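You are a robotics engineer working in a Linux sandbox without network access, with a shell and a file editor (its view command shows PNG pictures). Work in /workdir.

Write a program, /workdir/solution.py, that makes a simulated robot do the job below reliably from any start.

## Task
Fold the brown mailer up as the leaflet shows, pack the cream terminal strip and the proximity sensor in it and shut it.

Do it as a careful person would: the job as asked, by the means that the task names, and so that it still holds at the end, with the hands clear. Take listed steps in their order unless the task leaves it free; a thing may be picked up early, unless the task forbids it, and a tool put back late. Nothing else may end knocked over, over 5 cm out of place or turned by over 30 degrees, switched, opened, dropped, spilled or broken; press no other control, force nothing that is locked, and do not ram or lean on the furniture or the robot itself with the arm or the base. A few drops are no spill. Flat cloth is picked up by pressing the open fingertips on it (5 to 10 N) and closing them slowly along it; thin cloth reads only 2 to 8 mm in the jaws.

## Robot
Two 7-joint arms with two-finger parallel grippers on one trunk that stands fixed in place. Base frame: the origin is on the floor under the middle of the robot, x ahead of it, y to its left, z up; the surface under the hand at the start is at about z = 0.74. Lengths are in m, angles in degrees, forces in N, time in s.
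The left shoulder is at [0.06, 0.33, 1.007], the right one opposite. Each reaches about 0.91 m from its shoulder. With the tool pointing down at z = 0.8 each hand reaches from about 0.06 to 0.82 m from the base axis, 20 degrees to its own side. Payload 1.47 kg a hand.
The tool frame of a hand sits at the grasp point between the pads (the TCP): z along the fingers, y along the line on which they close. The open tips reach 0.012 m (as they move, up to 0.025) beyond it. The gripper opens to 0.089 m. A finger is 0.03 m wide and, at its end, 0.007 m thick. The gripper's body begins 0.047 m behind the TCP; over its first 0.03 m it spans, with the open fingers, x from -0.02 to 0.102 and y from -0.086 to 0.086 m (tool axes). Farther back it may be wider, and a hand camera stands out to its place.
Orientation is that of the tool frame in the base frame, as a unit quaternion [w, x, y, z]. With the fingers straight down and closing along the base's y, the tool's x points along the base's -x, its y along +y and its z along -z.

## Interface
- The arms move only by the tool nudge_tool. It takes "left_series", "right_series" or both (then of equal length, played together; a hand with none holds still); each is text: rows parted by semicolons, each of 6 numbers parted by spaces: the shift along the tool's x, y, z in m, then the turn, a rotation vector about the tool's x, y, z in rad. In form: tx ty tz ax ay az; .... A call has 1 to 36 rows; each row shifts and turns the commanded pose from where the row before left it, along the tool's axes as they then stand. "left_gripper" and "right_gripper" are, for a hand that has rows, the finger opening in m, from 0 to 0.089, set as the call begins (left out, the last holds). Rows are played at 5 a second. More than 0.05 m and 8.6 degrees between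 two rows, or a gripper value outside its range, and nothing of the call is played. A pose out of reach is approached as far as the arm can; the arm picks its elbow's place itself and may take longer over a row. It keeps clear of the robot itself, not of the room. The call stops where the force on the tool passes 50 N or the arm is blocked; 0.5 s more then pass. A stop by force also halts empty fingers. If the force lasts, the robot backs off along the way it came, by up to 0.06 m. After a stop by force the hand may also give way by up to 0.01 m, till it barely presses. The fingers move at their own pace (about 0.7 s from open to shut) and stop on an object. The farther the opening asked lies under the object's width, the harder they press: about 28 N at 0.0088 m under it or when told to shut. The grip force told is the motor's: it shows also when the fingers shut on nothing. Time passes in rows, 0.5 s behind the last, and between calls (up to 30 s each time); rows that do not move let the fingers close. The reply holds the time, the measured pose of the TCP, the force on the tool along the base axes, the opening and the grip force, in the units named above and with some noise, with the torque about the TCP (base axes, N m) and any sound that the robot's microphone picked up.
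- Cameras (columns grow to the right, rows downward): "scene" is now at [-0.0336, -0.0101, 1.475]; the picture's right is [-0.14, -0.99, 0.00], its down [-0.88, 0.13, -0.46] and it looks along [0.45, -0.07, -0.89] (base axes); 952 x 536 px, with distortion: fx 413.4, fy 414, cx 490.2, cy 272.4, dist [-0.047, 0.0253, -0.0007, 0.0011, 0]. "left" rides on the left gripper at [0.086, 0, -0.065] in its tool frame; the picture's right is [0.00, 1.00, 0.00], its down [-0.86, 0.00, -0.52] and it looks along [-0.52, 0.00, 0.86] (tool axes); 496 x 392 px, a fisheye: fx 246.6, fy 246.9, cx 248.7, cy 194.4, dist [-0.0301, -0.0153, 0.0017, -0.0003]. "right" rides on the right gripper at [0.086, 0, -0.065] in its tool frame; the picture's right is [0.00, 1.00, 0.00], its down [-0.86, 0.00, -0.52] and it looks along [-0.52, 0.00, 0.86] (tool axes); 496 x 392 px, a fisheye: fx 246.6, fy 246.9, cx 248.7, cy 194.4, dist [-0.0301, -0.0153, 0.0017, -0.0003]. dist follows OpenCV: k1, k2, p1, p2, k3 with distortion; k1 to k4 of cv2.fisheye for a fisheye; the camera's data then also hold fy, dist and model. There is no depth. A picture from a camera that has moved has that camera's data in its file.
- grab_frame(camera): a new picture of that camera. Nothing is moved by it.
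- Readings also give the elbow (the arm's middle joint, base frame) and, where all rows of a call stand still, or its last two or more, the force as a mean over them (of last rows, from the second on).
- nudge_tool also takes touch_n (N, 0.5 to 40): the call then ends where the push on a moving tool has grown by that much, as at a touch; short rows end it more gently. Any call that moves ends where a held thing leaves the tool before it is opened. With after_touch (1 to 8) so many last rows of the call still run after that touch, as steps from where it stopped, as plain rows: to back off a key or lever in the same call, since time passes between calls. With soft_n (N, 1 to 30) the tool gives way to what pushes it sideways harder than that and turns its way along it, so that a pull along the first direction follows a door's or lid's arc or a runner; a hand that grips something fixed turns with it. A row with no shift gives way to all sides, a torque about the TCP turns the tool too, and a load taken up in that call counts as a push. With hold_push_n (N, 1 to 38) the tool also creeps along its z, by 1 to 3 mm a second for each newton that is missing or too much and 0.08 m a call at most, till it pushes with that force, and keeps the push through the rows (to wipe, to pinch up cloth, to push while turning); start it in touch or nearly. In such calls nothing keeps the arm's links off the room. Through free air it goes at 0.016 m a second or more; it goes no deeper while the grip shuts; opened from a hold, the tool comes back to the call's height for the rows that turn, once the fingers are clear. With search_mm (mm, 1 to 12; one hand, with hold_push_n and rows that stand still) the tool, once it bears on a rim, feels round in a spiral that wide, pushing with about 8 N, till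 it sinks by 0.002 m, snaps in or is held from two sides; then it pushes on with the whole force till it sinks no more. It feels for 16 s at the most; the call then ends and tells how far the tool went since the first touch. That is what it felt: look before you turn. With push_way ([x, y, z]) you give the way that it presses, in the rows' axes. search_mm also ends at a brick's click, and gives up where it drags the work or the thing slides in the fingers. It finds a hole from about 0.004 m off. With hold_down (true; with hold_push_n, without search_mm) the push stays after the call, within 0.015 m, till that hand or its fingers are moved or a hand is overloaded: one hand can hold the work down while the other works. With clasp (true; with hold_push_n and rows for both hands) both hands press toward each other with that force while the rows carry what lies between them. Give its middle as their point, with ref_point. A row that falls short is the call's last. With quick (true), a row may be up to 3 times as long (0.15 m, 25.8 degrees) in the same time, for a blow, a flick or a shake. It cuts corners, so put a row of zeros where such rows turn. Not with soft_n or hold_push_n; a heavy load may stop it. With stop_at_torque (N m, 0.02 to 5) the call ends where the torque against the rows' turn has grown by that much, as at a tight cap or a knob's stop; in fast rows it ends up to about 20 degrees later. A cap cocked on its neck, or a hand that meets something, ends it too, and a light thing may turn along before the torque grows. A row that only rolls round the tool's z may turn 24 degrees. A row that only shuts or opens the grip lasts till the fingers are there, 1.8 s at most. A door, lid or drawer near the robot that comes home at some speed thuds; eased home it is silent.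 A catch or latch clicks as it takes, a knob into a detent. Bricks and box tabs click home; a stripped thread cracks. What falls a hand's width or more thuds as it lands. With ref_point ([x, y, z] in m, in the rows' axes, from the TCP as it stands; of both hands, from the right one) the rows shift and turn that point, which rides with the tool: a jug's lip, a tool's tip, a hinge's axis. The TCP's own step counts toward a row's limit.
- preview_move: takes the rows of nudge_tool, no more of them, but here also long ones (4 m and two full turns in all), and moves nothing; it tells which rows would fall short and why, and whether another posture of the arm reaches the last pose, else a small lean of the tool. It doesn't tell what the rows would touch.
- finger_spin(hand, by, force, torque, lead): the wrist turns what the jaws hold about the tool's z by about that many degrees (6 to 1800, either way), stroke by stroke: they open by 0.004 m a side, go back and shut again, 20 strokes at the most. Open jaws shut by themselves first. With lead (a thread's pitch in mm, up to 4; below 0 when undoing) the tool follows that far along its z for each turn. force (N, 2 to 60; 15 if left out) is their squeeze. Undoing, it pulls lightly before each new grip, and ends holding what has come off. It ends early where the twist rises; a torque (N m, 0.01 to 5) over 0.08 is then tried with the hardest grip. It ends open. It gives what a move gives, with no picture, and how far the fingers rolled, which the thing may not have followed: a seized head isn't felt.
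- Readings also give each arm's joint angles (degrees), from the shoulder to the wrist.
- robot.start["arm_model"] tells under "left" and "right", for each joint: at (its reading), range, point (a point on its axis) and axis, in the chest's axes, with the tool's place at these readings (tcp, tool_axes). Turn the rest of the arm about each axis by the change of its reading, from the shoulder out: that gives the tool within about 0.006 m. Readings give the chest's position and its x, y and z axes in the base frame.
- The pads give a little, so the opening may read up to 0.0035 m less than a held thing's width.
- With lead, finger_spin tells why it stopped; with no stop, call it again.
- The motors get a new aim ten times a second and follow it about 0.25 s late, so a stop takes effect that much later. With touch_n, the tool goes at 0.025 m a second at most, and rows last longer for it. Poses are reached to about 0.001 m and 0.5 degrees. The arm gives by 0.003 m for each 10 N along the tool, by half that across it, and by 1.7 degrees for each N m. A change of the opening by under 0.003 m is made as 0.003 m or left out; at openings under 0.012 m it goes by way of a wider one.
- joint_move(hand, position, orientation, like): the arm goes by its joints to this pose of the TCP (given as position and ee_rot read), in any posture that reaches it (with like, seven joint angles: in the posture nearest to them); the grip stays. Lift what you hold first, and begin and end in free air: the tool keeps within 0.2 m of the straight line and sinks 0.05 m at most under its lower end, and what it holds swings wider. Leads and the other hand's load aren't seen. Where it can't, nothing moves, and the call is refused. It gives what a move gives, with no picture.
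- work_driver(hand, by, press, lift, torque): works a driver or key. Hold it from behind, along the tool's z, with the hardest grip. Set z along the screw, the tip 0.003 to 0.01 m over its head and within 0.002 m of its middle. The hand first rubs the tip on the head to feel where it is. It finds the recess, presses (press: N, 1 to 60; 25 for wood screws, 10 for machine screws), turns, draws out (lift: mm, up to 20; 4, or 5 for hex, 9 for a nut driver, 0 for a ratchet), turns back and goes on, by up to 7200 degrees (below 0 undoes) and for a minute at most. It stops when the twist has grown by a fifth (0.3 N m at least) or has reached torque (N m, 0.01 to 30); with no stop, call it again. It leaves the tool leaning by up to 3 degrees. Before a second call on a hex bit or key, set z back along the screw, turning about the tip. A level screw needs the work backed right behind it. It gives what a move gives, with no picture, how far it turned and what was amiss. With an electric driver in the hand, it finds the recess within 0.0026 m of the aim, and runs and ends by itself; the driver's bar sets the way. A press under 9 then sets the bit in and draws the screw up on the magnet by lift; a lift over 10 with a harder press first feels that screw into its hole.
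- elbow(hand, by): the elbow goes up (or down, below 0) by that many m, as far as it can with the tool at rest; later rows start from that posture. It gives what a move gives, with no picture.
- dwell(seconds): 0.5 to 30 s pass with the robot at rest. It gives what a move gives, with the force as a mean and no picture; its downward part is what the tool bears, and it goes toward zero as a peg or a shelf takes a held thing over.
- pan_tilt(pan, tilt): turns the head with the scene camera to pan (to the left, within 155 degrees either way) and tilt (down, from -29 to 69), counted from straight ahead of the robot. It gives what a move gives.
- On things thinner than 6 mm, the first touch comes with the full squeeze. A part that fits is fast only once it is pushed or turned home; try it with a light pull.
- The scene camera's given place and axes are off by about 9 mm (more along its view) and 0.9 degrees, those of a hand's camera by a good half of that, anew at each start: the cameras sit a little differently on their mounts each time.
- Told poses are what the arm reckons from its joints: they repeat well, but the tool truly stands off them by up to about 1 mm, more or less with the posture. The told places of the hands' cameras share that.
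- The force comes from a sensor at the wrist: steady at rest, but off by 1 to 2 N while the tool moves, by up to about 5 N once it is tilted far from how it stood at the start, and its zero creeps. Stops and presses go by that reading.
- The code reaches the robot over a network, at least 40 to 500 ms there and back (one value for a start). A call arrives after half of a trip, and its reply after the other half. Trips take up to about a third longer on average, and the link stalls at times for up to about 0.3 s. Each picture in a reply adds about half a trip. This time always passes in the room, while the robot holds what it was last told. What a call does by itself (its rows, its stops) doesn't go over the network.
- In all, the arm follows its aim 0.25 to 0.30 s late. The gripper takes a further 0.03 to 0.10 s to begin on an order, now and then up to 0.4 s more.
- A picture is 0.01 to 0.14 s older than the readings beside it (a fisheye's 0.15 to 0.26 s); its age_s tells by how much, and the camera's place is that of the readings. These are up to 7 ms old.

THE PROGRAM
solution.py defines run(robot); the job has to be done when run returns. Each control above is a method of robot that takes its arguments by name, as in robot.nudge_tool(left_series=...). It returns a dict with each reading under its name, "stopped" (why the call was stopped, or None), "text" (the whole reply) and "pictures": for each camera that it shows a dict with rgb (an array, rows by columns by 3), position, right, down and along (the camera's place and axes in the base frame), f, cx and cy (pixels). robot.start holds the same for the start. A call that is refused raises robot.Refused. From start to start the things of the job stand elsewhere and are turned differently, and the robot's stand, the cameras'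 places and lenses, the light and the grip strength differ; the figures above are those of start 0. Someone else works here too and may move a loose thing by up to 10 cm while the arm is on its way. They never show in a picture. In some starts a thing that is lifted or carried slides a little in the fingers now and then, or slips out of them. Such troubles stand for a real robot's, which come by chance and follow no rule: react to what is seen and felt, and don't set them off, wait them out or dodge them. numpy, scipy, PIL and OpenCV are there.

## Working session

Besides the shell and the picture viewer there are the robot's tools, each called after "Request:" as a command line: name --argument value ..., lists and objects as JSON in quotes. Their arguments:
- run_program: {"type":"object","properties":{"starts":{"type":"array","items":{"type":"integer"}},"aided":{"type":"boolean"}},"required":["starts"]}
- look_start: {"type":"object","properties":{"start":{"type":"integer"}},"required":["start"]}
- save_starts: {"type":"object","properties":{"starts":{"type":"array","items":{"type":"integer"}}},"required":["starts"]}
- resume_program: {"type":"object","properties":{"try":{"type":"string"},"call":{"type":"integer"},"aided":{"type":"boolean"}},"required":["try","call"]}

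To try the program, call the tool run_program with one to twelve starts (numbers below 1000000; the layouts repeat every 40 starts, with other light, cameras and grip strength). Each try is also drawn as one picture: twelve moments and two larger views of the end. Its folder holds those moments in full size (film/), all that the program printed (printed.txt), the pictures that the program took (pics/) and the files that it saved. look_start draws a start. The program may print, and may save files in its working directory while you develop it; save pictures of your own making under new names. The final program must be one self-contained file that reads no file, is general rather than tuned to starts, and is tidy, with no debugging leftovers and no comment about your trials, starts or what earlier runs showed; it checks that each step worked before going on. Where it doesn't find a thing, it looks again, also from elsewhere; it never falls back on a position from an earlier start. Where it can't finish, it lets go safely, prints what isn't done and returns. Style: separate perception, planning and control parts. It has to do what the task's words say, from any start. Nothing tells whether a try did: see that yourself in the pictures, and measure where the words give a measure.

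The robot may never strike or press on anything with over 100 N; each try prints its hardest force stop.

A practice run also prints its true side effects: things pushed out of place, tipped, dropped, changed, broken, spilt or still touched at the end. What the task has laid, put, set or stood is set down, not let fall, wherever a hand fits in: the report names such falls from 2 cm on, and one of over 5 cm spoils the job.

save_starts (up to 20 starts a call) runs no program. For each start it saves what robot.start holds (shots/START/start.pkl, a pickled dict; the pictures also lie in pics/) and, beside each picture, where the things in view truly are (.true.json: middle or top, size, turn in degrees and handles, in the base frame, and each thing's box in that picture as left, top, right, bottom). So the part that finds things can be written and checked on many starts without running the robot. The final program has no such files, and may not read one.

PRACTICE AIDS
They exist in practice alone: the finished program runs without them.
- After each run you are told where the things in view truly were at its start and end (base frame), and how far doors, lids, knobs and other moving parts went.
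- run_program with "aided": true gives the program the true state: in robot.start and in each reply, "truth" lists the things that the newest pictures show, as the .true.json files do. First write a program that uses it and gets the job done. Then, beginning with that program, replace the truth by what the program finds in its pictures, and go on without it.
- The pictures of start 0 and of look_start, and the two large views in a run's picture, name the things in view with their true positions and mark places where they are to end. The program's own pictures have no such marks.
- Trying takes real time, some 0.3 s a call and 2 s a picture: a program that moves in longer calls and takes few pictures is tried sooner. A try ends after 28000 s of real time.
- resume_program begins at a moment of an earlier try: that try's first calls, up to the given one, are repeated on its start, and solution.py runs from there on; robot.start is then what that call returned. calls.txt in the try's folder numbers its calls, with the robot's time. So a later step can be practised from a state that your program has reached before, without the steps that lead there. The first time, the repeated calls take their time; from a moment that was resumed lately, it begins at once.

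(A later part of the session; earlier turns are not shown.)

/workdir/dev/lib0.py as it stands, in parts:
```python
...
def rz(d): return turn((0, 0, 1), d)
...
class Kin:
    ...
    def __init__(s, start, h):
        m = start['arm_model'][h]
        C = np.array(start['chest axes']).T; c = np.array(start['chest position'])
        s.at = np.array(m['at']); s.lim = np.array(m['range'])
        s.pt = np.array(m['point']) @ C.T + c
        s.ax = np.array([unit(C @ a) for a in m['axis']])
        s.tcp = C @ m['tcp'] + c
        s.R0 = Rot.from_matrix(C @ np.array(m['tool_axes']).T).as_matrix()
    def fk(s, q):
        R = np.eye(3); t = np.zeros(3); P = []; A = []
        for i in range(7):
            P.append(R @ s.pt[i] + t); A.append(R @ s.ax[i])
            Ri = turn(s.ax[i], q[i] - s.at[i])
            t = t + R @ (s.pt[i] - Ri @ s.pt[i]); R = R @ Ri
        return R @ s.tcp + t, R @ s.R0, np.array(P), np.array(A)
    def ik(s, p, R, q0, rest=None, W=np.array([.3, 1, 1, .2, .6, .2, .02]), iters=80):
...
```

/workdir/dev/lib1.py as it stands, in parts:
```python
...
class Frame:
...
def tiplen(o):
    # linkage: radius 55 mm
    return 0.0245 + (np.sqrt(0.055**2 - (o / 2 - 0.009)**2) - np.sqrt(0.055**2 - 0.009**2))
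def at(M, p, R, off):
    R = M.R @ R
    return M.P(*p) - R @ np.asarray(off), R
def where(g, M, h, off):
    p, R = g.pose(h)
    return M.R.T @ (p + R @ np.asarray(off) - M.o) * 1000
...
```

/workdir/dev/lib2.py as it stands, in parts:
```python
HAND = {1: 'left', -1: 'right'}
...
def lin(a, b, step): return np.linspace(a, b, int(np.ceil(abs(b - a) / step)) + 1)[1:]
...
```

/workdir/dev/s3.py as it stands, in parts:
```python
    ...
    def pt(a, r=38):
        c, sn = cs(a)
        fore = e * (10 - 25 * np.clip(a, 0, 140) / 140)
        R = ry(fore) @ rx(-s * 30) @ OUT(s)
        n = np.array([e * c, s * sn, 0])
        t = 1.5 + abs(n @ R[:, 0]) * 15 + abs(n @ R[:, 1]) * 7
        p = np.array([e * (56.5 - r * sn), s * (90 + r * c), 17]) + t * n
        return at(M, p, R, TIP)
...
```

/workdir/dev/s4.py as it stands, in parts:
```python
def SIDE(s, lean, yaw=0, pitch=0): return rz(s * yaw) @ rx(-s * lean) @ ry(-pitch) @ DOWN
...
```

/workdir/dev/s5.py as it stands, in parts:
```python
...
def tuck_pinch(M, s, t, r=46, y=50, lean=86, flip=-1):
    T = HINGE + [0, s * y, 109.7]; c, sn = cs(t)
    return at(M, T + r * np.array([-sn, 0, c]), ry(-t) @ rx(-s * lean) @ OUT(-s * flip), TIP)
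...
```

```bash
cd /workdir; cat > dev/k1.py <<'E'
import pickle
src=''.join(open('/workdir/dev/%s.py'%f).read() for f in ('lib0','lib1','lib2','s1','s2','s3','s4','s5'))
exec(src)
st=pickle.load(open('/workdir/shots/6/start.pkl','rb'))
K={h:Kin(st,h) for h in ('left','right')}
def mk(x,y,yaw):
    M=Frame.__new__(Frame); M.o=np.array([x,y,.74]); M.R=rz(yaw); return M
def follow(k,q,poses):
    out=[]
    for p,R in poses:
        q,e=k.ik(p,R,q); out.append((q.copy(),e))
    return out
E
python3 - <<'E'
exec(open('/workdir/dev/k1.py').read())
M=mk(.4643,-.0424,.5); k=K['left']
q=np.array([-16.0,19.6,10.8,123.7,81.0,87.2,37.2])
P=[tuck_pinch(M,1,0,y=y) for y in lin(150,50,10)]+[tuck_pinch(M,1,a) for a in np.r_[lin(0,122,4),lin(122,70,4),lin(70,122,4),lin(122,75,4)]]
print(follow(k,q,P)[-1])
# roll-in path, both wrist branches
M=mk(.47,-.04,0)
def path(M,s):
    def jaw(y, z, lean, o): return at(M, (-5, s * y, z), SIDE(s, lean, 0, 10), [0, -s * o / 2, tiplen(o)])
    W=[(250,30,55,0),(194,45,55,0),(142,98,50,.06),(97,110,42,.06),(68,104,34,.06),(50,88,27,.06),(42,68,20,.06),(48,40,12,.05),(61,28,6,.035),(74,20,0,.022),(88,21,0,.004),(88,85,0,0)]
    W=np.array(W); out=[]
    for a,b in zip(W,W[1:]):
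        out+=[jaw(*(a+(b-a)*u)) for u in np.linspace(0,1,5)[1:]]
    return out
for s in (1,-1):
  k=K[HAND[s]]; P=path(M,s)
  for name,seed in (('flip',[0,0,0,110,-120,-70,-60]),('flip in',[20,10,-10,110,-110,-70,-60]),('norm',[-10,20,10,110,60,70,122])):
    q,e=k.ik(*P[0],np.array(seed,float))
    r=follow(k,q,P)
    print(s,name)
    for i in (0,15,27,39,43): 
        q,e=r[i]; _,_,pt,_=k.fk(q); print('   ',q,'%.4f'%e,'elbow',pt[3]*1000,'wrist',pt[5]*1000)
E
```

```text
(array([ -7.7,  19. ,  17.2, 134.6,  98.7,  78.3, -49.3]), np.float64(1.307675262041548e-11))
1 flip
    [ -11.6   43.7   -8.   124.3 -101.5  -62.9  -83.8] 0.0000 elbow [ 293.6  385.5 1182.8] wrist [426.  459.4 866. ]
    [  16.5   22.4   -5.6  121.7 -114.5  -36.1  -40.3] 0.0000 elbow [ 214.6  289.8 1257.9] wrist [ 475.6  246.7 1026.9]
    [  50.6   33.9  -26.2  102.5 -145.6  -36.     5. ] 0.0000 elbow [ 206.5  188.1 1223.6] wrist [ 492.7   83.9 1048.8]
    [  61.5   42.2  -35.6   94.8 -154.2  -43.1   17.2] 0.0000 elbow [ 195.9  143.8 1195.1] wrist [ 489.3   27.6 1041.1]
    [  64.1   37.6  -39.2   91.7 -157.5  -50.8   19.6] 0.0000 elbow [ 182.   154.7 1214.1] wrist [ 488.4   22.5 1104.6]
1 flip in
    [ -0.1  45.6 -19.9 124.7 -96.  -70.5 -85.4] 0.0000 elbow [ 303.9  348.3 1176.5] wrist [423.9 459.2 865.6]
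    [  28.5   23.2  -19.1  122.6 -108.8  -40.1  -44.1] 0.0000 elbow [ 209.6  268.6 1256.7] wrist [ 472.2  249.5 1024.3]
    [  56.7   35.7  -35.   103.7 -137.1  -38.2   -2. ] 0.0000 elbow [ 198.2  174.5 1219.6] wrist [ 492.9   93.  1047. ]
    [  66.4   44.7  -43.7   95.7 -145.6  -44.9   10.4] 0.0000 elbow [ 186.8  131.  1188.3] wrist [ 491.4   36.3 1041.5]
    [  69.3   40.5  -48.2   92.5 -149.4  -52.5   13.4] 0.0000 elbow [ 173.3  141.  1206.9] wrist [ 490.7   30.4 1105.1]
1 norm
    [-13.9  17.    7.2 141.2  79.2  54.6 109.9] 0.0000 elbow [ 193.   356.3 1271.8] wrist [392.4 370.2 983. ]
    [  7.    5.6  23.2 139.7  70.1  22.4 149.1] 0.0000 elbow [ 133.4  300.2 1293.7] wrist [ 354.2  161.7 1058.4]
    [ 93.   27.2 -55.3 131.4  58.7  28.  173. ] 0.0000 elbow [  94.8  167.5 1253.8] wrist [ 343.9   75.9 1023.7]
    [109.6  57.3 -76.2 125.9  70.1  51.4 172.4] 0.0000 elbow [  23.1   74.4 1154.7] wrist [ 343.6   39.9 1015.4]
    [114.6  62.7 -89.5 124.3  68.4  64.7 173. ] 0.0002 elbow [  -0.6   71.2 1140.8] wrist [ 343.6   38.7 1079.1]
-1 flip
    [ -16.9   47.5  -13.7  116.4 -109.5  -70.1  -82.1] 0.0000 elbow [ 296.3 -414.8 1167. ] wrist [ 428.2 -539.6  866.4]
    [   9.9   20.9  -11.2  125.8 -115.5  -42.3  -50.2] 0.0000 elbow [ 212.5 -313.9 1262.1] wrist [ 466.5 -333.5 1020.3]
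    [  40.1   27.1  -24.5  113.4 -143.9  -33.    -8.8] 0.0000 elbow [ 208.8 -233.2 1245.9] wrist [ 492.2 -181.7 1045. ]
    [  55.    34.1  -35.6  107.5 -155.   -36.9    6.7] 0.0000 elbow [ 199.7 -184.  1225.5] wrist [ 492.2 -121.1 1041.6]
    [  59.5   28.9  -40.5  104.5 -159.7  -45.    10.7] 0.0000 elbow [ 179.2 -194.9 1243.9] wrist [ 491.5 -113.8 1105.2]
-1 flip in
    [  -6.7   50.1  -24.9  117.2 -103.4  -77.3  -84.9] 0.0000 elbow [ 311.2 -381.7 1158.3] wrist [ 424.6 -539.3  865.7]
    [  23.1   22.4  -25.9  126.7 -110.2  -46.6  -53.8] 0.0000 elbow [ 212.  -290.2 1259.8] wrist [ 462.8 -335.6 1018.2]
    [  48.7   29.1  -35.9  114.9 -134.4  -35.5  -17.2] 0.0000 elbow [ 201.9 -215.3 1242.1] wrist [ 489.8 -192.3 1042.3]
    [  61.6   37.1  -45.6  108.8 -144.6  -39.    -2.5] 0.0000 elbow [ 191.  -166.6 1218.4] wrist [ 492.7 -133.2 1041.7]
    [  66.9   32.6  -51.9  105.5 -150.1  -47.     2.4] 0.0000 elbow [ 170.8 -175.8 1236.2] wrist [ 492.7 -124.7 1105.4]
-1 norm
    [-20.7  19.2   0.8 137.4  68.   61.5 109.8] 0.0000 elbow [ 196.9 -380.7 1266.3] wrist [ 392.5 -450.2  983.1]
    [ -0.6   0.2  18.1 144.8  67.3  30.8 142.1] 0.0000 elbow [ 111.5 -314.3 1299.6] wrist [ 359.4 -235.9 1063.4]
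    [ 70.3  12.3 -39.9 141.8  43.4  18.4 173. ] 0.0001 elbow [ 126.2 -245.3 1284.4] wrist [ 343.9 -155.9 1023.7]
    [ 99.5  32.  -67.4 137.6  51.4  30.3 172.4] 0.0000 elbow [  79.3 -151.8 1244.5] wrist [ 343.6 -120.  1015.4]
    [115.   37.6 -88.  135.9  50.2  44.3 173. ] 0.0000 elbow [  31.3 -144.5 1237.8] wrist [ 343.6 -118.8 1079.1]
```

```bash
mkdir -p /workdir/src; cd /workdir/src; cat > a_geometry.py <<'E'
"""Folds a die-cut mailer, packs two parts in it and shuts it, with two arms.

Lengths are in mm and angles in degrees; a pose is a 4 x 4 matrix. The mailer's frame lies on the
table under the middle of its floor, x toward the lid, y to the left. A side is +1 (left) or -1 (right).
"""
import re
from dataclasses import dataclass, field, replace

import cv2
import numpy as np
from scipy.optimize import least_squares
from scipy.spatial.transform import Rotation

LEFT, RIGHT = 1, -1
NAME = {LEFT: "left", RIGHT: "right"}
TABLE_Z = 740.0


class Failed(Exception):
    """A step did not work and cannot be put right."""


# ======================================================================================
# Geometry
# ======================================================================================

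def cos_sin(angle):
    return np.cos(np.radians(angle)), np.sin(np.radians(angle))


def turn(axis, angle):
    x, y, z = axis
    cross = np.array([[0, -z, y], [z, 0, -x], [-y, x, 0]], float)
    c, s = cos_sin(angle)
    return np.eye(3) + s * cross + (1 - c) * cross @ cross


def rx(angle):
    return turn((1, 0, 0), angle)


def ry(angle):
    return turn((0, 1, 0), angle)


def rz(angle):
    return turn((0, 0, 1), angle)


def rotvec(rotation):
    return Rotation.from_matrix(rotation).as_rotvec()


def pose_of(position=(0, 0, 0), rotation=np.eye(3)):
    pose = np.eye(4)
    pose[:3, :3], pose[:3, 3] = rotation, position
    return pose


def about(point, rotation):
    """The motion that turns space about a point."""
    return pose_of(point - rotation @ point, rotation)


def shifted(pose, shift):
    return pose_of(shift) @ pose


def apply(pose, points):
    return np.asarray(points, float) @ pose[:3, :3].T + pose[:3, 3]


def gap(a, b):
    """Distance and angle between two poses."""
    return np.linalg.norm(b[:3, 3] - a[:3, 3]), np.degrees(np.linalg.norm(rotvec(a[:3, :3].T @ b[:3, :3])))


def blend(a, b, share):
    rotation = Rotation.from_rotvec(share * rotvec(a[:3, :3].T @ b[:3, :3])).as_matrix()
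    return pose_of(a[:3, 3] + share * (b[:3, 3] - a[:3, 3]), a[:3, :3] @ rotation)


def densify(start, poses, step, angle_step):
    """The way from start through the poses, in steps no longer than those given."""
    way = []
    for pose in poses:
        distance, angle = gap(start, pose)
        count = max(1, int(np.ceil(max(distance / step, angle / angle_step) - 1e-6)))
        way += [blend(start, pose, (i + 1) / count) for i in range(count)]
        start = pose
    return way


def span(first, last, step):
    """Even steps from just after first up to last."""
    return np.linspace(first, last, max(1, int(np.ceil(abs(last - first) / step))) + 1)[1:]


def resample(polygon, step):
    corners = np.asarray(polygon, float)
    return np.vstack([a + np.outer(span(0, 1, step / np.linalg.norm(b - a)), b - a)
                      for a, b in zip(corners, np.roll(corners, -1, axis=0))])
E
cat > b_mailer.py <<'E'


# ======================================================================================
# The mailer
# ======================================================================================

CARD = 3.0
HALF_DEPTH, HALF_WIDTH = 56.5, 93.3
FRONT_HEIGHT, BACK_HEIGHT, SIDE_HEIGHT = 60.8, 62.8, 67.0
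EAR_Y, WING_Y = 90.0, 82.0
LID_LENGTH, TUCK_LENGTH = 109.7, 57.0
LID_HINGE = np.array([HALF_DEPTH, 0, CARD / 2 + BACK_HEIGHT])


def cutting_plan():
    """Each panel of the flat blank: its parent, a point and the axis of its crease, its outline."""
    def mirrored(half):
        return half + [(x, -y) for x, y in reversed(half)]

    lid_x = HALF_DEPTH + BACK_HEIGHT
    tuck_x = lid_x + LID_LENGTH
    plan = {
        "floor": (None, None, None, mirrored([(-HALF_DEPTH, HALF_WIDTH), (HALF_DEPTH, HALF_WIDTH)])),
        "front": ("floor", (-HALF_DEPTH, 0), (0, 1), mirrored([(-HALF_DEPTH, EAR_Y), (-117.3, EAR_Y)])),
        "back": ("floor", (HALF_DEPTH, 0), (0, -1), mirrored([(HALF_DEPTH, EAR_Y), (lid_x, EAR_Y)])),
        "lid": ("back", (lid_x, 0), (0, -1), mirrored([(lid_x, WING_Y), (tuck_x, WING_Y)])),
        "tuck": ("lid", (tuck_x, 0), (0, -1), mirrored([(tuck_x, 78), (275, 78), (286, 66)])),
    }
    ear = [(59.5, EAR_Y), (59.5, 140), (99, 140), (113, 117), (116, EAR_Y)]
    for side, name in NAME.items():
        for part, parent, outline in (
                ("front ear", "front", [(-x, y) for x, y in ear]),
                ("back ear", "back", ear),
                ("wing", "lid", [(123, WING_Y), (158, 134), (202, 134), (220, WING_Y)]),
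                ("outer", "floor", [(-56, HALF_WIDTH), (-56, 156.3), (56, 156.3), (56, HALF_WIDTH)]),
                ("top", name + " outer", [(-54, 156.3), (-54, 163.2), (54, 163.2), (54, 156.3)]),
                ("inner", name + " top", [(-52, 163.2), (-49, 223), (49, 223), (52, 163.2)])):
            crease = (0, side * outline[0][1])
            plan[f"{name} {part}"] = (parent, crease, (side, 0), [(x, side * y) for x, y in outline])
    return plan


PANELS = cutting_plan()
RIMS = {name: resample(panel[3], 5.0) for name, panel in PANELS.items()}


@dataclass(frozen=True)
class Mailer:
    """Where the mailer lies and how far each of its creases is bent."""
    x: float
    y: float
    yaw: float
    folds: dict = field(default_factory=dict)

    @property
    def frame(self):
        return pose_of((self.x, self.y, TABLE_Z), rz(self.yaw))

    def folded(self, folds):
        return replace(self, folds={**self.folds, **folds})

    def panel_poses(self):
        poses = {"floor": self.frame}
        for name, (parent, point, axis, _) in PANELS.items():
            if parent:
                bend = turn((*axis, 0), self.folds.get(name, 0))
                poses[name] = poses[parent] @ about(np.array([*point, CARD / 2]), bend)
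        return poses

    def rims(self, heights=(0, CARD)):
        """The outline of each panel, at these depths in the card, as loops of points."""
        return [apply(pose, np.c_[RIMS[name], np.full(len(RIMS[name]), height)])
                for name, pose in self.panel_poses().items() for height in heights]
E
cat > c_perception.py <<'E'


# ======================================================================================
# Perception
# ======================================================================================

CARD_TINT, TABLE_TINT = 0.05, -0.06
MOUNT_ERROR = {"scene": (6.0, 0.6), "left": (3.5, 0.35), "right": (3.5, 0.35)}


class View:
    """One picture with the camera that took it."""

    def __init__(self, camera, picture):
        self.camera = camera
        self.lens = {key: picture[key] for key in ("f", "fy", "cx", "cy", "dist", "model")}
        self.told = pose_of(1000 * np.asarray(picture["position"]),
                            np.column_stack([picture["right"], picture["down"], picture["along"]]))
        self.rgb = cv2.GaussianBlur(np.asarray(picture["rgb"], np.float32), (0, 0), 0.7)
        self.warmth = self.rgb[..., 0] - self.rgb[..., 2]
        self.tint = self.warmth / (self.rgb.sum(axis=2) + 12)

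    def place(self, mount):
        """The camera's pose once the error of its mount (shift, turn) is put right."""
        return self.told @ pose_of(mount[:3], Rotation.from_rotvec(np.radians(mount[3:6])).as_matrix())

    def project(self, points, mount):
        """Pixels of points; those outside the lens's field go far off the picture."""
        pose, k = self.place(mount), self.lens["dist"]
        x, y, z = np.moveaxis((points - pose[:3, 3]) @ pose[:3, :3], -1, 0)
        radius = np.hypot(x, y) + 1e-9
        angle = np.arctan2(radius, z)
        if self.lens["model"] == "fisheye":
            a2 = np.minimum(angle, 1.4) ** 2
            scale = angle * (1 + a2 * (k[0] + a2 * (k[1] + a2 * (k[2] + a2 * k[3])))) / radius
            u, v = x * scale, y * scale
        else:
            a, b = np.array([x, y]) * np.tan(np.minimum(angle, 1.1)) / radius
            r2 = a * a + b * b
            scale = 1 + r2 * (k[0] + r2 * (k[1] + r2 * k[4]))
            u = a * scale + 2 * k[2] * a * b + k[3] * (r2 + 2 * a * a)
            v = b * scale + k[2] * (r2 + 2 * b * b) + 2 * k[3] * a * b
        return np.stack([u * self.lens["f"] + self.lens["cx"], v * self.lens["fy"] + self.lens["cy"]], axis=-1)


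def sample(image, pixels):
    """An image's values at a two-dimensional array of pixels, zero off the image."""
    return cv2.remap(image, pixels.astype(np.float32), None, cv2.INTER_LINEAR)


@dataclass(frozen=True)
class Plan:
    """A level grid over the table, to see pictures from above."""
    x: float
    y: float
    rows: int
    columns: int
    cell: float

    def points(self, height):
        rows, columns = np.mgrid[:self.rows, :self.columns]
        return np.dstack([*self.place(rows, columns), np.full(rows.shape, TABLE_Z + height)])

    def place(self, row, column):
        return self.x + row * self.cell, self.y + column * self.cell

    def pixels(self, points):
        return ((np.asarray(points)[..., :2] - (self.x, self.y)) / self.cell)[..., ::-1]


WORKSPACE = Plan(0, -760, 270, 380, 4.0)


def fill(shape, loops, zoom=1):
    mask = np.zeros((shape[0] * zoom, shape[1] * zoom), np.uint8)
    for loop in loops:
        cv2.fillPoly(mask, [np.round(16 * (zoom * (loop + 0.5) - 0.5)).astype(np.int32)], 1, shift=4)
    return mask


def disc(radius):
    return cv2.getStructuringElement(cv2.MORPH_ELLIPSE, (2 * radius + 1,) * 2)


class Sight:
    """Finds the mailer by its outline against the table, and learns from it how the cameras sit."""

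    def __init__(self):
        self.mounts = {camera: np.zeros(7) for camera in MOUNT_ERROR}

    def from_above(self, view, image, plan=WORKSPACE, height=CARD):
        return sample(image, view.project(plan.points(height), self.mounts[view.camera]))

    def search_blank(self, view):
        """The flat blank's rough place, or None."""
        tint = self.from_above(view, view.tint)
        evidence = (tint > CARD_TINT).astype(np.float32) - (tint < TABLE_TINT)
        half = 80
        evidence = cv2.copyMakeBorder(evidence, half, half, half, half, cv2.BORDER_CONSTANT)
        patch = Plan(-half * WORKSPACE.cell, -half * WORKSPACE.cell, 2 * half + 1, 2 * half + 1, WORKSPACE.cell)
        best = (0.5, None)
        for yaw in range(-75, 76, 3):
            inside = fill((patch.rows, patch.columns), [patch.pixels(rim) for rim in Mailer(0, 0, yaw).rims((0,))])
            template = 2.0 * inside - cv2.dilate(inside, disc(5))
            match = cv2.matchTemplate(evidence, template.astype(np.float32), cv2.TM_CCORR) / abs(template).sum()
            _, score, _, (column, row) = cv2.minMaxLoc(match)
            if score > best[0]:
                best = (score, Mailer(*WORKSPACE.place(row, column), yaw))
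        return best[1]

    def match_outline(self, view, mailer, reach):
        """Pairs points of the mailer's outline with the nearest step from card to table in a picture.

        Gives the points' numbers, the pixels found, the outward normals and how many points were sought.
        """
        loops = [view.project(rim, self.mounts[view.camera]) for rim in mailer.rims()]
        zoom = 3
        mask = cv2.morphologyEx(fill(view.tint.shape, loops, zoom), cv2.MORPH_CLOSE, disc(2 * zoom)).astype(np.float32)
        pixels = np.vstack(loops)
        along = np.vstack([np.roll(loop, -1, axis=0) - np.roll(loop, 1, axis=0) for loop in loops])
        normals = along[:, ::-1] * (1, -1) / (np.linalg.norm(along, axis=1, keepdims=True) + 1e-9)

        def beside(offsets):
            return pixels[:, None] + normals[:, None] * np.asarray(offsets)[:, None]

        covered = sample(mask, zoom * (beside([-4, -2, -0.6, 0.6, 2, 4]) + 0.5) - 0.5) > 0.5
        outward = covered[:, 1:3].all(axis=1) & ~covered[:, 3:].any(axis=1)
        inward = covered[:, 3:5].all(axis=1) & ~covered[:, :3].any(axis=1)
        in_picture = ((pixels > 4) & (pixels < np.array(view.tint.shape[::-1]) - 5)).all(axis=1)
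        normals[inward] *= -1
        numbers = np.flatnonzero((outward | inward) & in_picture)
        pixels, normals = pixels[numbers], normals[numbers]
        if not len(numbers):
            return numbers, pixels, normals, 0

        offsets = np.arange(-reach - 3, reach + 3.1, 0.5)
        tint, warmth = sample(view.tint, beside(offsets)), sample(view.warmth, beside(offsets))
        before, after = slice(0, -11), slice(11, None)
        middle = (warmth[:, before] + warmth[:, after]) / 2
        first, second = warmth[:, 5:-6] - middle, warmth[:, 6:-5] - middle
        steps = (tint[:, before] > CARD_TINT) & (tint[:, after] < TABLE_TINT) & (first >= 0) & (second < 0)
        places = offsets[5:-6] + 0.5 * first / np.maximum(first - second, 1e-6)
        nearest = np.where(steps, abs(places), np.inf).argmin(axis=1)
        rows = np.arange(len(numbers))
        found = steps[rows, nearest]
        hits = pixels + normals * places[rows, nearest][:, None]
        return numbers[found], hits[found], normals[found], len(numbers)

    def fit(self, views, mailer, slack=10.0, creases=(), calibrate=False, reaches=(16, 8, 4, 2)):
        """Fits the mailer's place, the named creases and, if asked, the cameras' mounts to pictures.

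        Gives the mailer and, for each picture, the share of its outline that lies where it is seen.
        """
        cameras = sorted({view.camera for view in views}) if calibrate else []
        prior = np.r_[mailer.x, mailer.y, mailer.yaw, [mailer.folds.get(name, 0) for name in creases], np.zeros(7 * len(cameras))]
        spread = np.concatenate([[slack, slack, slack / 2], np.full(len(creases), 10.0)]
                                + [np.r_[np.repeat(MOUNT_ERROR[camera], 3), 0.5] for camera in cameras])

        def unpack(values):
            mounts = dict(zip(cameras, values[3 + len(creases):].reshape(-1, 7)))
            return Mailer(*values[:3], {**mailer.folds, **dict(zip(creases, values[3:]))}), {**self.mounts, **mounts}

        def misses(values, matches):
            guess, mounts = unpack(values)
            points = np.vstack(guess.rims())
            return [((view.project(points[numbers], mounts[view.camera]) - hits) * normals).sum(axis=1) + mounts[view.camera][6]
                    for view, (numbers, hits, normals, _) in zip(views, matches)]

        values = prior.copy()
        for reach in reaches:
            matches = [self.match_outline(view, unpack(values)[0], reach) for view in views]
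            for _ in range(3):
                weights = 0.5 / np.sqrt(1 + (np.concatenate(misses(values, matches)) / (reach / 4)) ** 2)
                values = least_squares(lambda v: np.r_[weights * np.concatenate(misses(v, matches)), (v - prior) / spread],
                                       values, method="lm", x_scale=spread, max_nfev=2 * len(values) + 4).x
            self.mounts = unpack(values)[1]
        shares = [np.sum(abs(miss) < 1.5) / max(match[3], 1) for miss, match in zip(misses(values, matches), matches)]
        return unpack(values)[0], shares
E
cd /workdir; cat > dev/t1.py <<'E'
import pickle,json,glob,time
exec(''.join(open('/workdir/src/'+f).read() for f in ('a_geometry.py','b_mailer.py','c_perception.py')))
np.set_printoptions(suppress=True,precision=2,linewidth=200)
def truth(n):
    T={}
    for f in glob.glob(f'/workdir/shots/{n}/pics/*.true.json'):
        d=json.load(open(f))
        for t in (d if isinstance(d,list) else d.get('things',d)): T[t['name']]=t
    return T
def overlay(S,view,m,zoom=2):
    im=cv2.resize((255*(view.rgb[...,::-1]/255)**.7).astype(np.uint8),None,fx=zoom,fy=zoom,interpolation=cv2.INTER_CUBIC)
    nums,hits,nor,n=S.match_outline(view,m,3)
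    for rim in m.rims((1.5,)):
        cv2.polylines(im,[np.round(16*(zoom*(view.project(rim,S.mounts[view.camera])+.5)-.5)).astype(np.int32)],True,(0,255,255),1,cv2.LINE_AA,4)
    for h in hits: cv2.circle(im,tuple(np.round(zoom*(h+.5)-.5).astype(int).tolist()),1,(0,0,255),-1)
    return im
E
python3 - <<'E'
exec(open('/workdir/dev/t1.py').read())
for n in range(40):
    st=pickle.load(open(f'shots/{n}/start.pkl','rb')); v=View('scene',st['pictures']['scene']); S=Sight()
    t=time.time(); m=S.search_blank(v); t1=time.time()
    if m is None: print(n,'none'); continue
    m2,sh=S.fit([v],m,reaches=(6,3,2)); T=truth(n)['brown mailer']
    tint=S.from_above(v,v.tint); ins=fill(tint.shape,[WORKSPACE.pixels(r) for r in m2.rims()]); ring=cv2.dilate(ins,disc(12))-cv2.dilate(ins,disc(3))
    print(n,'%5.1f %5.1f %4.1f'%(m2.x-1000*T['centre'][0],m2.y-1000*T['centre'][1],(m2.yaw-T['yaw']-90+180)%360-180),'%.2f'%sh[0],'tint %.2f %.2f'%(np.median(tint[ins>0]),np.median(tint[ring>0])),'%.1f %.1f'%(t1-t,time.time()-t1),end=' | ' if n%2==0 else '\n')
E
```

```text
0   4.2  13.1 -0.8 0.52 tint 0.10 -0.14 0.2 0.2 | 1   6.2   3.9  0.5 0.85 tint 0.11 -0.13 0.2 0.2
2   4.1  -1.6 -0.3 0.90 tint 0.12 -0.12 0.2 0.2 | 3   5.1  -2.7  0.0 0.90 tint 0.14 -0.09 0.2 0.2
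4  15.5  33.1 -0.3 0.58 tint 0.10 -0.14 0.2 0.2 | 5  -8.0  -3.2 -0.7 0.77 tint 0.14 -0.10 0.2 0.2
6  18.8  19.4 -0.5 0.42 tint 0.11 -0.12 0.2 0.2 | 7 -10.1   7.4 -0.2 0.93 tint 0.11 -0.12 0.2 0.2
8  11.4  17.0  0.2 0.46 tint 0.09 -0.15 0.2 0.2 | 9  -6.1  -3.7 -0.0 0.88 tint 0.12 -0.12 0.2 0.2
10   2.1   6.6 -0.6 0.69 tint 0.11 -0.13 0.2 0.2 | 11  -3.1  14.2  0.6 0.77 tint 0.12 -0.12 0.2 0.2
12   7.9  17.5  0.8 0.82 tint 0.15 -0.09 0.2 0.2 | 13   3.9  -3.3  0.6 0.83 tint 0.07 -0.16 0.2 0.2
14   8.4   3.3 -0.9 0.97 tint 0.11 -0.13 0.2 0.2 | 15  -6.8  -1.2 -0.3 0.86 tint 0.15 -0.08 0.2 0.2
16   8.4 -13.2 -0.8 0.83 tint 0.07 -0.16 0.2 0.2 | 17  18.6  29.9  0.7 0.85 tint 0.11 -0.12 0.2 0.2
18  -4.0   5.3  0.1 0.92 tint 0.09 -0.14 0.2 0.2 | 19   1.1   6.4 -0.6 0.83 tint 0.12 -0.11 0.2 0.2
20  -4.0  -1.9  0.5 0.90 tint 0.09 -0.14 0.2 0.2 | 21 -17.2   2.7 -0.4 0.78 tint 0.10 -0.13 0.2 0.2
22  17.9 -12.5  0.7 0.39 tint 0.11 -0.12 0.2 0.2 | 23  -6.3   8.6 -0.0 0.72 tint 0.12 -0.11 0.2 0.2
24   3.5  14.9  0.5 0.89 tint 0.08 -0.15 0.2 0.2 | 25   4.1   6.8 -0.3 0.57 tint 0.14 -0.09 0.2 0.2
26   4.4   4.7  0.8 0.78 tint 0.15 -0.08 0.1 0.2 | 27  -0.8  -1.5 -0.3 0.71 tint 0.13 -0.10 0.2 0.2
28  15.8 -14.5 -0.4 0.65 tint 0.09 -0.14 0.2 0.3 | 29  -6.0   0.7 -0.3 0.98 tint 0.10 -0.13 0.2 0.2
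30   5.8  -4.4 -1.0 0.61 tint 0.09 -0.15 0.2 0.2 | 31   0.3 -11.4  0.1 0.69 tint 0.12 -0.12 0.2 0.2
32  -4.9   1.5 -1.2 0.58 tint 0.10 -0.14 0.2 0.2 | 33  -6.5  12.5 -0.3 0.79 tint 0.10 -0.14 0.2 0.2
34  -3.4 -11.3 -1.3 0.94 tint 0.13 -0.10 0.2 0.2 | 35   4.8   9.7  0.1 0.79 tint 0.08 -0.15 0.2 0.2
36  -8.7  -9.2 -0.4 0.89 tint 0.10 -0.14 0.2 0.2 | 37  21.3   1.5 -0.7 0.92 tint 0.11 -0.13 0.2 0.2
38 -25.4 -13.2  1.5 0.72 tint 0.06 -0.17 0.2 0.2 | 39  10.3 -31.1  1.1 0.25 tint 0.11 -0.12 0.2 0.2
```

```bash
cd /workdir; ls; ls src dev runs; wc -l src/* dev/*.py
```

```text
dev
pics
runs
shots
solution.py
src
start0
v
dev:
cam.py
e.py
geo.py
k1.py
lib0.py
lib1.py
lib2.py
mk.sh
s1.py
s2.py
s3.py
s4.py
s5.py
t1.py

runs:
003_start5
004_start6
005_start6
006_start6
007_start6
008_start6
009_start6
010_start6
011_start6
012_start6
013_start6
014_start6
015_start6
016_start6
017_start6
018_start6
019_start6
020_start6
021_start6
022_start6
023_start6
024_start6
025_start6
026_start6
027_start6
028_start6
029_start6
030_start6
031_start6
032_start6
033_start6
034_start6
035_start6
036_start6
037_start6
038_start6
039_start6
040_start6
041_start6

src:
a_geometry.py
b_mailer.py
c_perception.py
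  102 src/a_geometry.py
   73 src/b_mailer.py
  178 src/c_perception.py
   28 dev/cam.py
   24 dev/e.py
   92 dev/geo.py
   12 dev/k1.py
  130 dev/lib0.py
   51 dev/lib1.py
   38 dev/lib2.py
   28 dev/s1.py
   25 dev/s2.py
   41 dev/s3.py
   56 dev/s4.py
   41 dev/s5.py
   16 dev/t1.py
  935 total
```

```bash
cd /workdir; cat src/a_geometry.py src/b_mailer.py
```

```text
"""Folds a die-cut mailer, packs two parts in it and shuts it, with two arms.

Lengths are in mm and angles in degrees; a pose is a 4 x 4 matrix. The mailer's frame lies on the
table under the middle of its floor, x toward the lid, y to the left. A side is +1 (left) or -1 (right).
"""
import re
from dataclasses import dataclass, field, replace

import cv2
import numpy as np
from scipy.optimize import least_squares
from scipy.spatial.transform import Rotation

LEFT, RIGHT = 1, -1
NAME = {LEFT: "left", RIGHT: "right"}
TABLE_Z = 740.0


class Failed(Exception):
    """A step did not work and cannot be put right."""


# ======================================================================================
# Geometry
# ======================================================================================

def cos_sin(angle):
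    return np.cos(np.radians(angle)), np.sin(np.radians(angle))


def turn(axis, angle):
    x, y, z = axis
    cross = np.array([[0, -z, y], [z, 0, -x], [-y, x, 0]], float)
    c, s = cos_sin(angle)
    return np.eye(3) + s * cross + (1 - c) * cross @ cross


def rx(angle):
    return turn((1, 0, 0), angle)


def ry(angle):
    return turn((0, 1, 0), angle)


def rz(angle):
    return turn((0, 0, 1), angle)


def rotvec(rotation):
    return Rotation.from_matrix(rotation).as_rotvec()


def pose_of(position=(0, 0, 0), rotation=np.eye(3)):
    pose = np.eye(4)
    pose[:3, :3], pose[:3, 3] = rotation, position
    return pose


def about(point, rotation):
    """The motion that turns space about a point."""
    return pose_of(point - rotation @ point, rotation)


def shifted(pose, shift):
    return pose_of(shift) @ pose


def apply(pose, points):
    return np.asarray(points, float) @ pose[:3, :3].T + pose[:3, 3]


def gap(a, b):
    """Distance and angle between two poses."""
    return np.linalg.norm(b[:3, 3] - a[:3, 3]), np.degrees(np.linalg.norm(rotvec(a[:3, :3].T @ b[:3, :3])))


def blend(a, b, share):
    rotation = Rotation.from_rotvec(share * rotvec(a[:3, :3].T @ b[:3, :3])).as_matrix()
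    return pose_of(a[:3, 3] + share * (b[:3, 3] - a[:3, 3]), a[:3, :3] @ rotation)


def densify(start, poses, step, angle_step):
    """The way from start through the poses, in steps no longer than those given."""
    way = []
    for pose in poses:
        distance, angle = gap(start, pose)
        count = max(1, int(np.ceil(max(distance / step, angle / angle_step) - 1e-6)))
        way += [blend(start, pose, (i + 1) / count) for i in range(count)]
        start = pose
    return way


def span(first, last, step):
    """Even steps from just after first up to last."""
    return np.linspace(first, last, max(1, int(np.ceil(abs(last - first) / step))) + 1)[1:]


def resample(polygon, step):
    corners = np.asarray(polygon, float)
    return np.vstack([a + np.outer(span(0, 1, step / np.linalg.norm(b - a)), b - a)
                      for a, b in zip(corners, np.roll(corners, -1, axis=0))])


# ======================================================================================
# The mailer
# ======================================================================================

CARD = 3.0
HALF_DEPTH, HALF_WIDTH = 56.5, 93.3
FRONT_HEIGHT, BACK_HEIGHT, SIDE_HEIGHT = 60.8, 62.8, 67.0
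EAR_Y, WING_Y = 90.0, 82.0
LID_LENGTH, TUCK_LENGTH = 109.7, 57.0
LID_HINGE = np.array([HALF_DEPTH, 0, CARD / 2 + BACK_HEIGHT])


def cutting_plan():
    """Each panel of the flat blank: its parent, a point and the axis of its crease, its outline."""
    def mirrored(half):
        return half + [(x, -y) for x, y in reversed(half)]

    lid_x = HALF_DEPTH + BACK_HEIGHT
    tuck_x = lid_x + LID_LENGTH
    plan = {
        "floor": (None, None, None, mirrored([(-HALF_DEPTH, HALF_WIDTH), (HALF_DEPTH, HALF_WIDTH)])),
        "front": ("floor", (-HALF_DEPTH, 0), (0, 1), mirrored([(-HALF_DEPTH, EAR_Y), (-117.3, EAR_Y)])),
        "back": ("floor", (HALF_DEPTH, 0), (0, -1), mirrored([(HALF_DEPTH, EAR_Y), (lid_x, EAR_Y)])),
        "lid": ("back", (lid_x, 0), (0, -1), mirrored([(lid_x, WING_Y), (tuck_x, WING_Y)])),
        "tuck": ("lid", (tuck_x, 0), (0, -1), mirrored([(tuck_x, 78), (275, 78), (286, 66)])),
    }
    ear = [(59.5, EAR_Y), (59.5, 140), (99, 140), (113, 117), (116, EAR_Y)]
    for side, name in NAME.items():
        for part, parent, outline in (
                ("front ear", "front", [(-x, y) for x, y in ear]),
                ("back ear", "back", ear),
                ("wing", "lid", [(123, WING_Y), (158, 134), (202, 134), (220, WING_Y)]),
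                ("outer", "floor", [(-56, HALF_WIDTH), (-56, 156.3), (56, 156.3), (56, HALF_WIDTH)]),
                ("top", name + " outer", [(-54, 156.3), (-54, 163.2), (54, 163.2), (54, 156.3)]),
                ("inner", name + " top", [(-52, 163.2), (-49, 223), (49, 223), (52, 163.2)])):
            crease = (0, side * outline[0][1])
            plan[f"{name} {part}"] = (parent, crease, (side, 0), [(x, side * y) for x, y in outline])
    return plan


PANELS = cutting_plan()
RIMS = {name: resample(panel[3], 5.0) for name, panel in PANELS.items()}


@dataclass(frozen=True)
class Mailer:
    """Where the mailer lies and how far each of its creases is bent."""
    x: float
    y: float
    yaw: float
    folds: dict = field(default_factory=dict)

    @property
    def frame(self):
        return pose_of((self.x, self.y, TABLE_Z), rz(self.yaw))

    def folded(self, folds):
        return replace(self, folds={**self.folds, **folds})

    def panel_poses(self):
        poses = {"floor": self.frame}
        for name, (parent, point, axis, _) in PANELS.items():
            if parent:
                bend = turn((*axis, 0), self.folds.get(name, 0))
                poses[name] = poses[parent] @ about(np.array([*point, CARD / 2]), bend)
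        return poses

    def rims(self, heights=(0, CARD)):
        """The outline of each panel, at these depths in the card, as loops of points."""
        return [apply(pose, np.c_[RIMS[name], np.full(len(RIMS[name]), height)])
                for name, pose in self.panel_poses().items() for height in heights]
```

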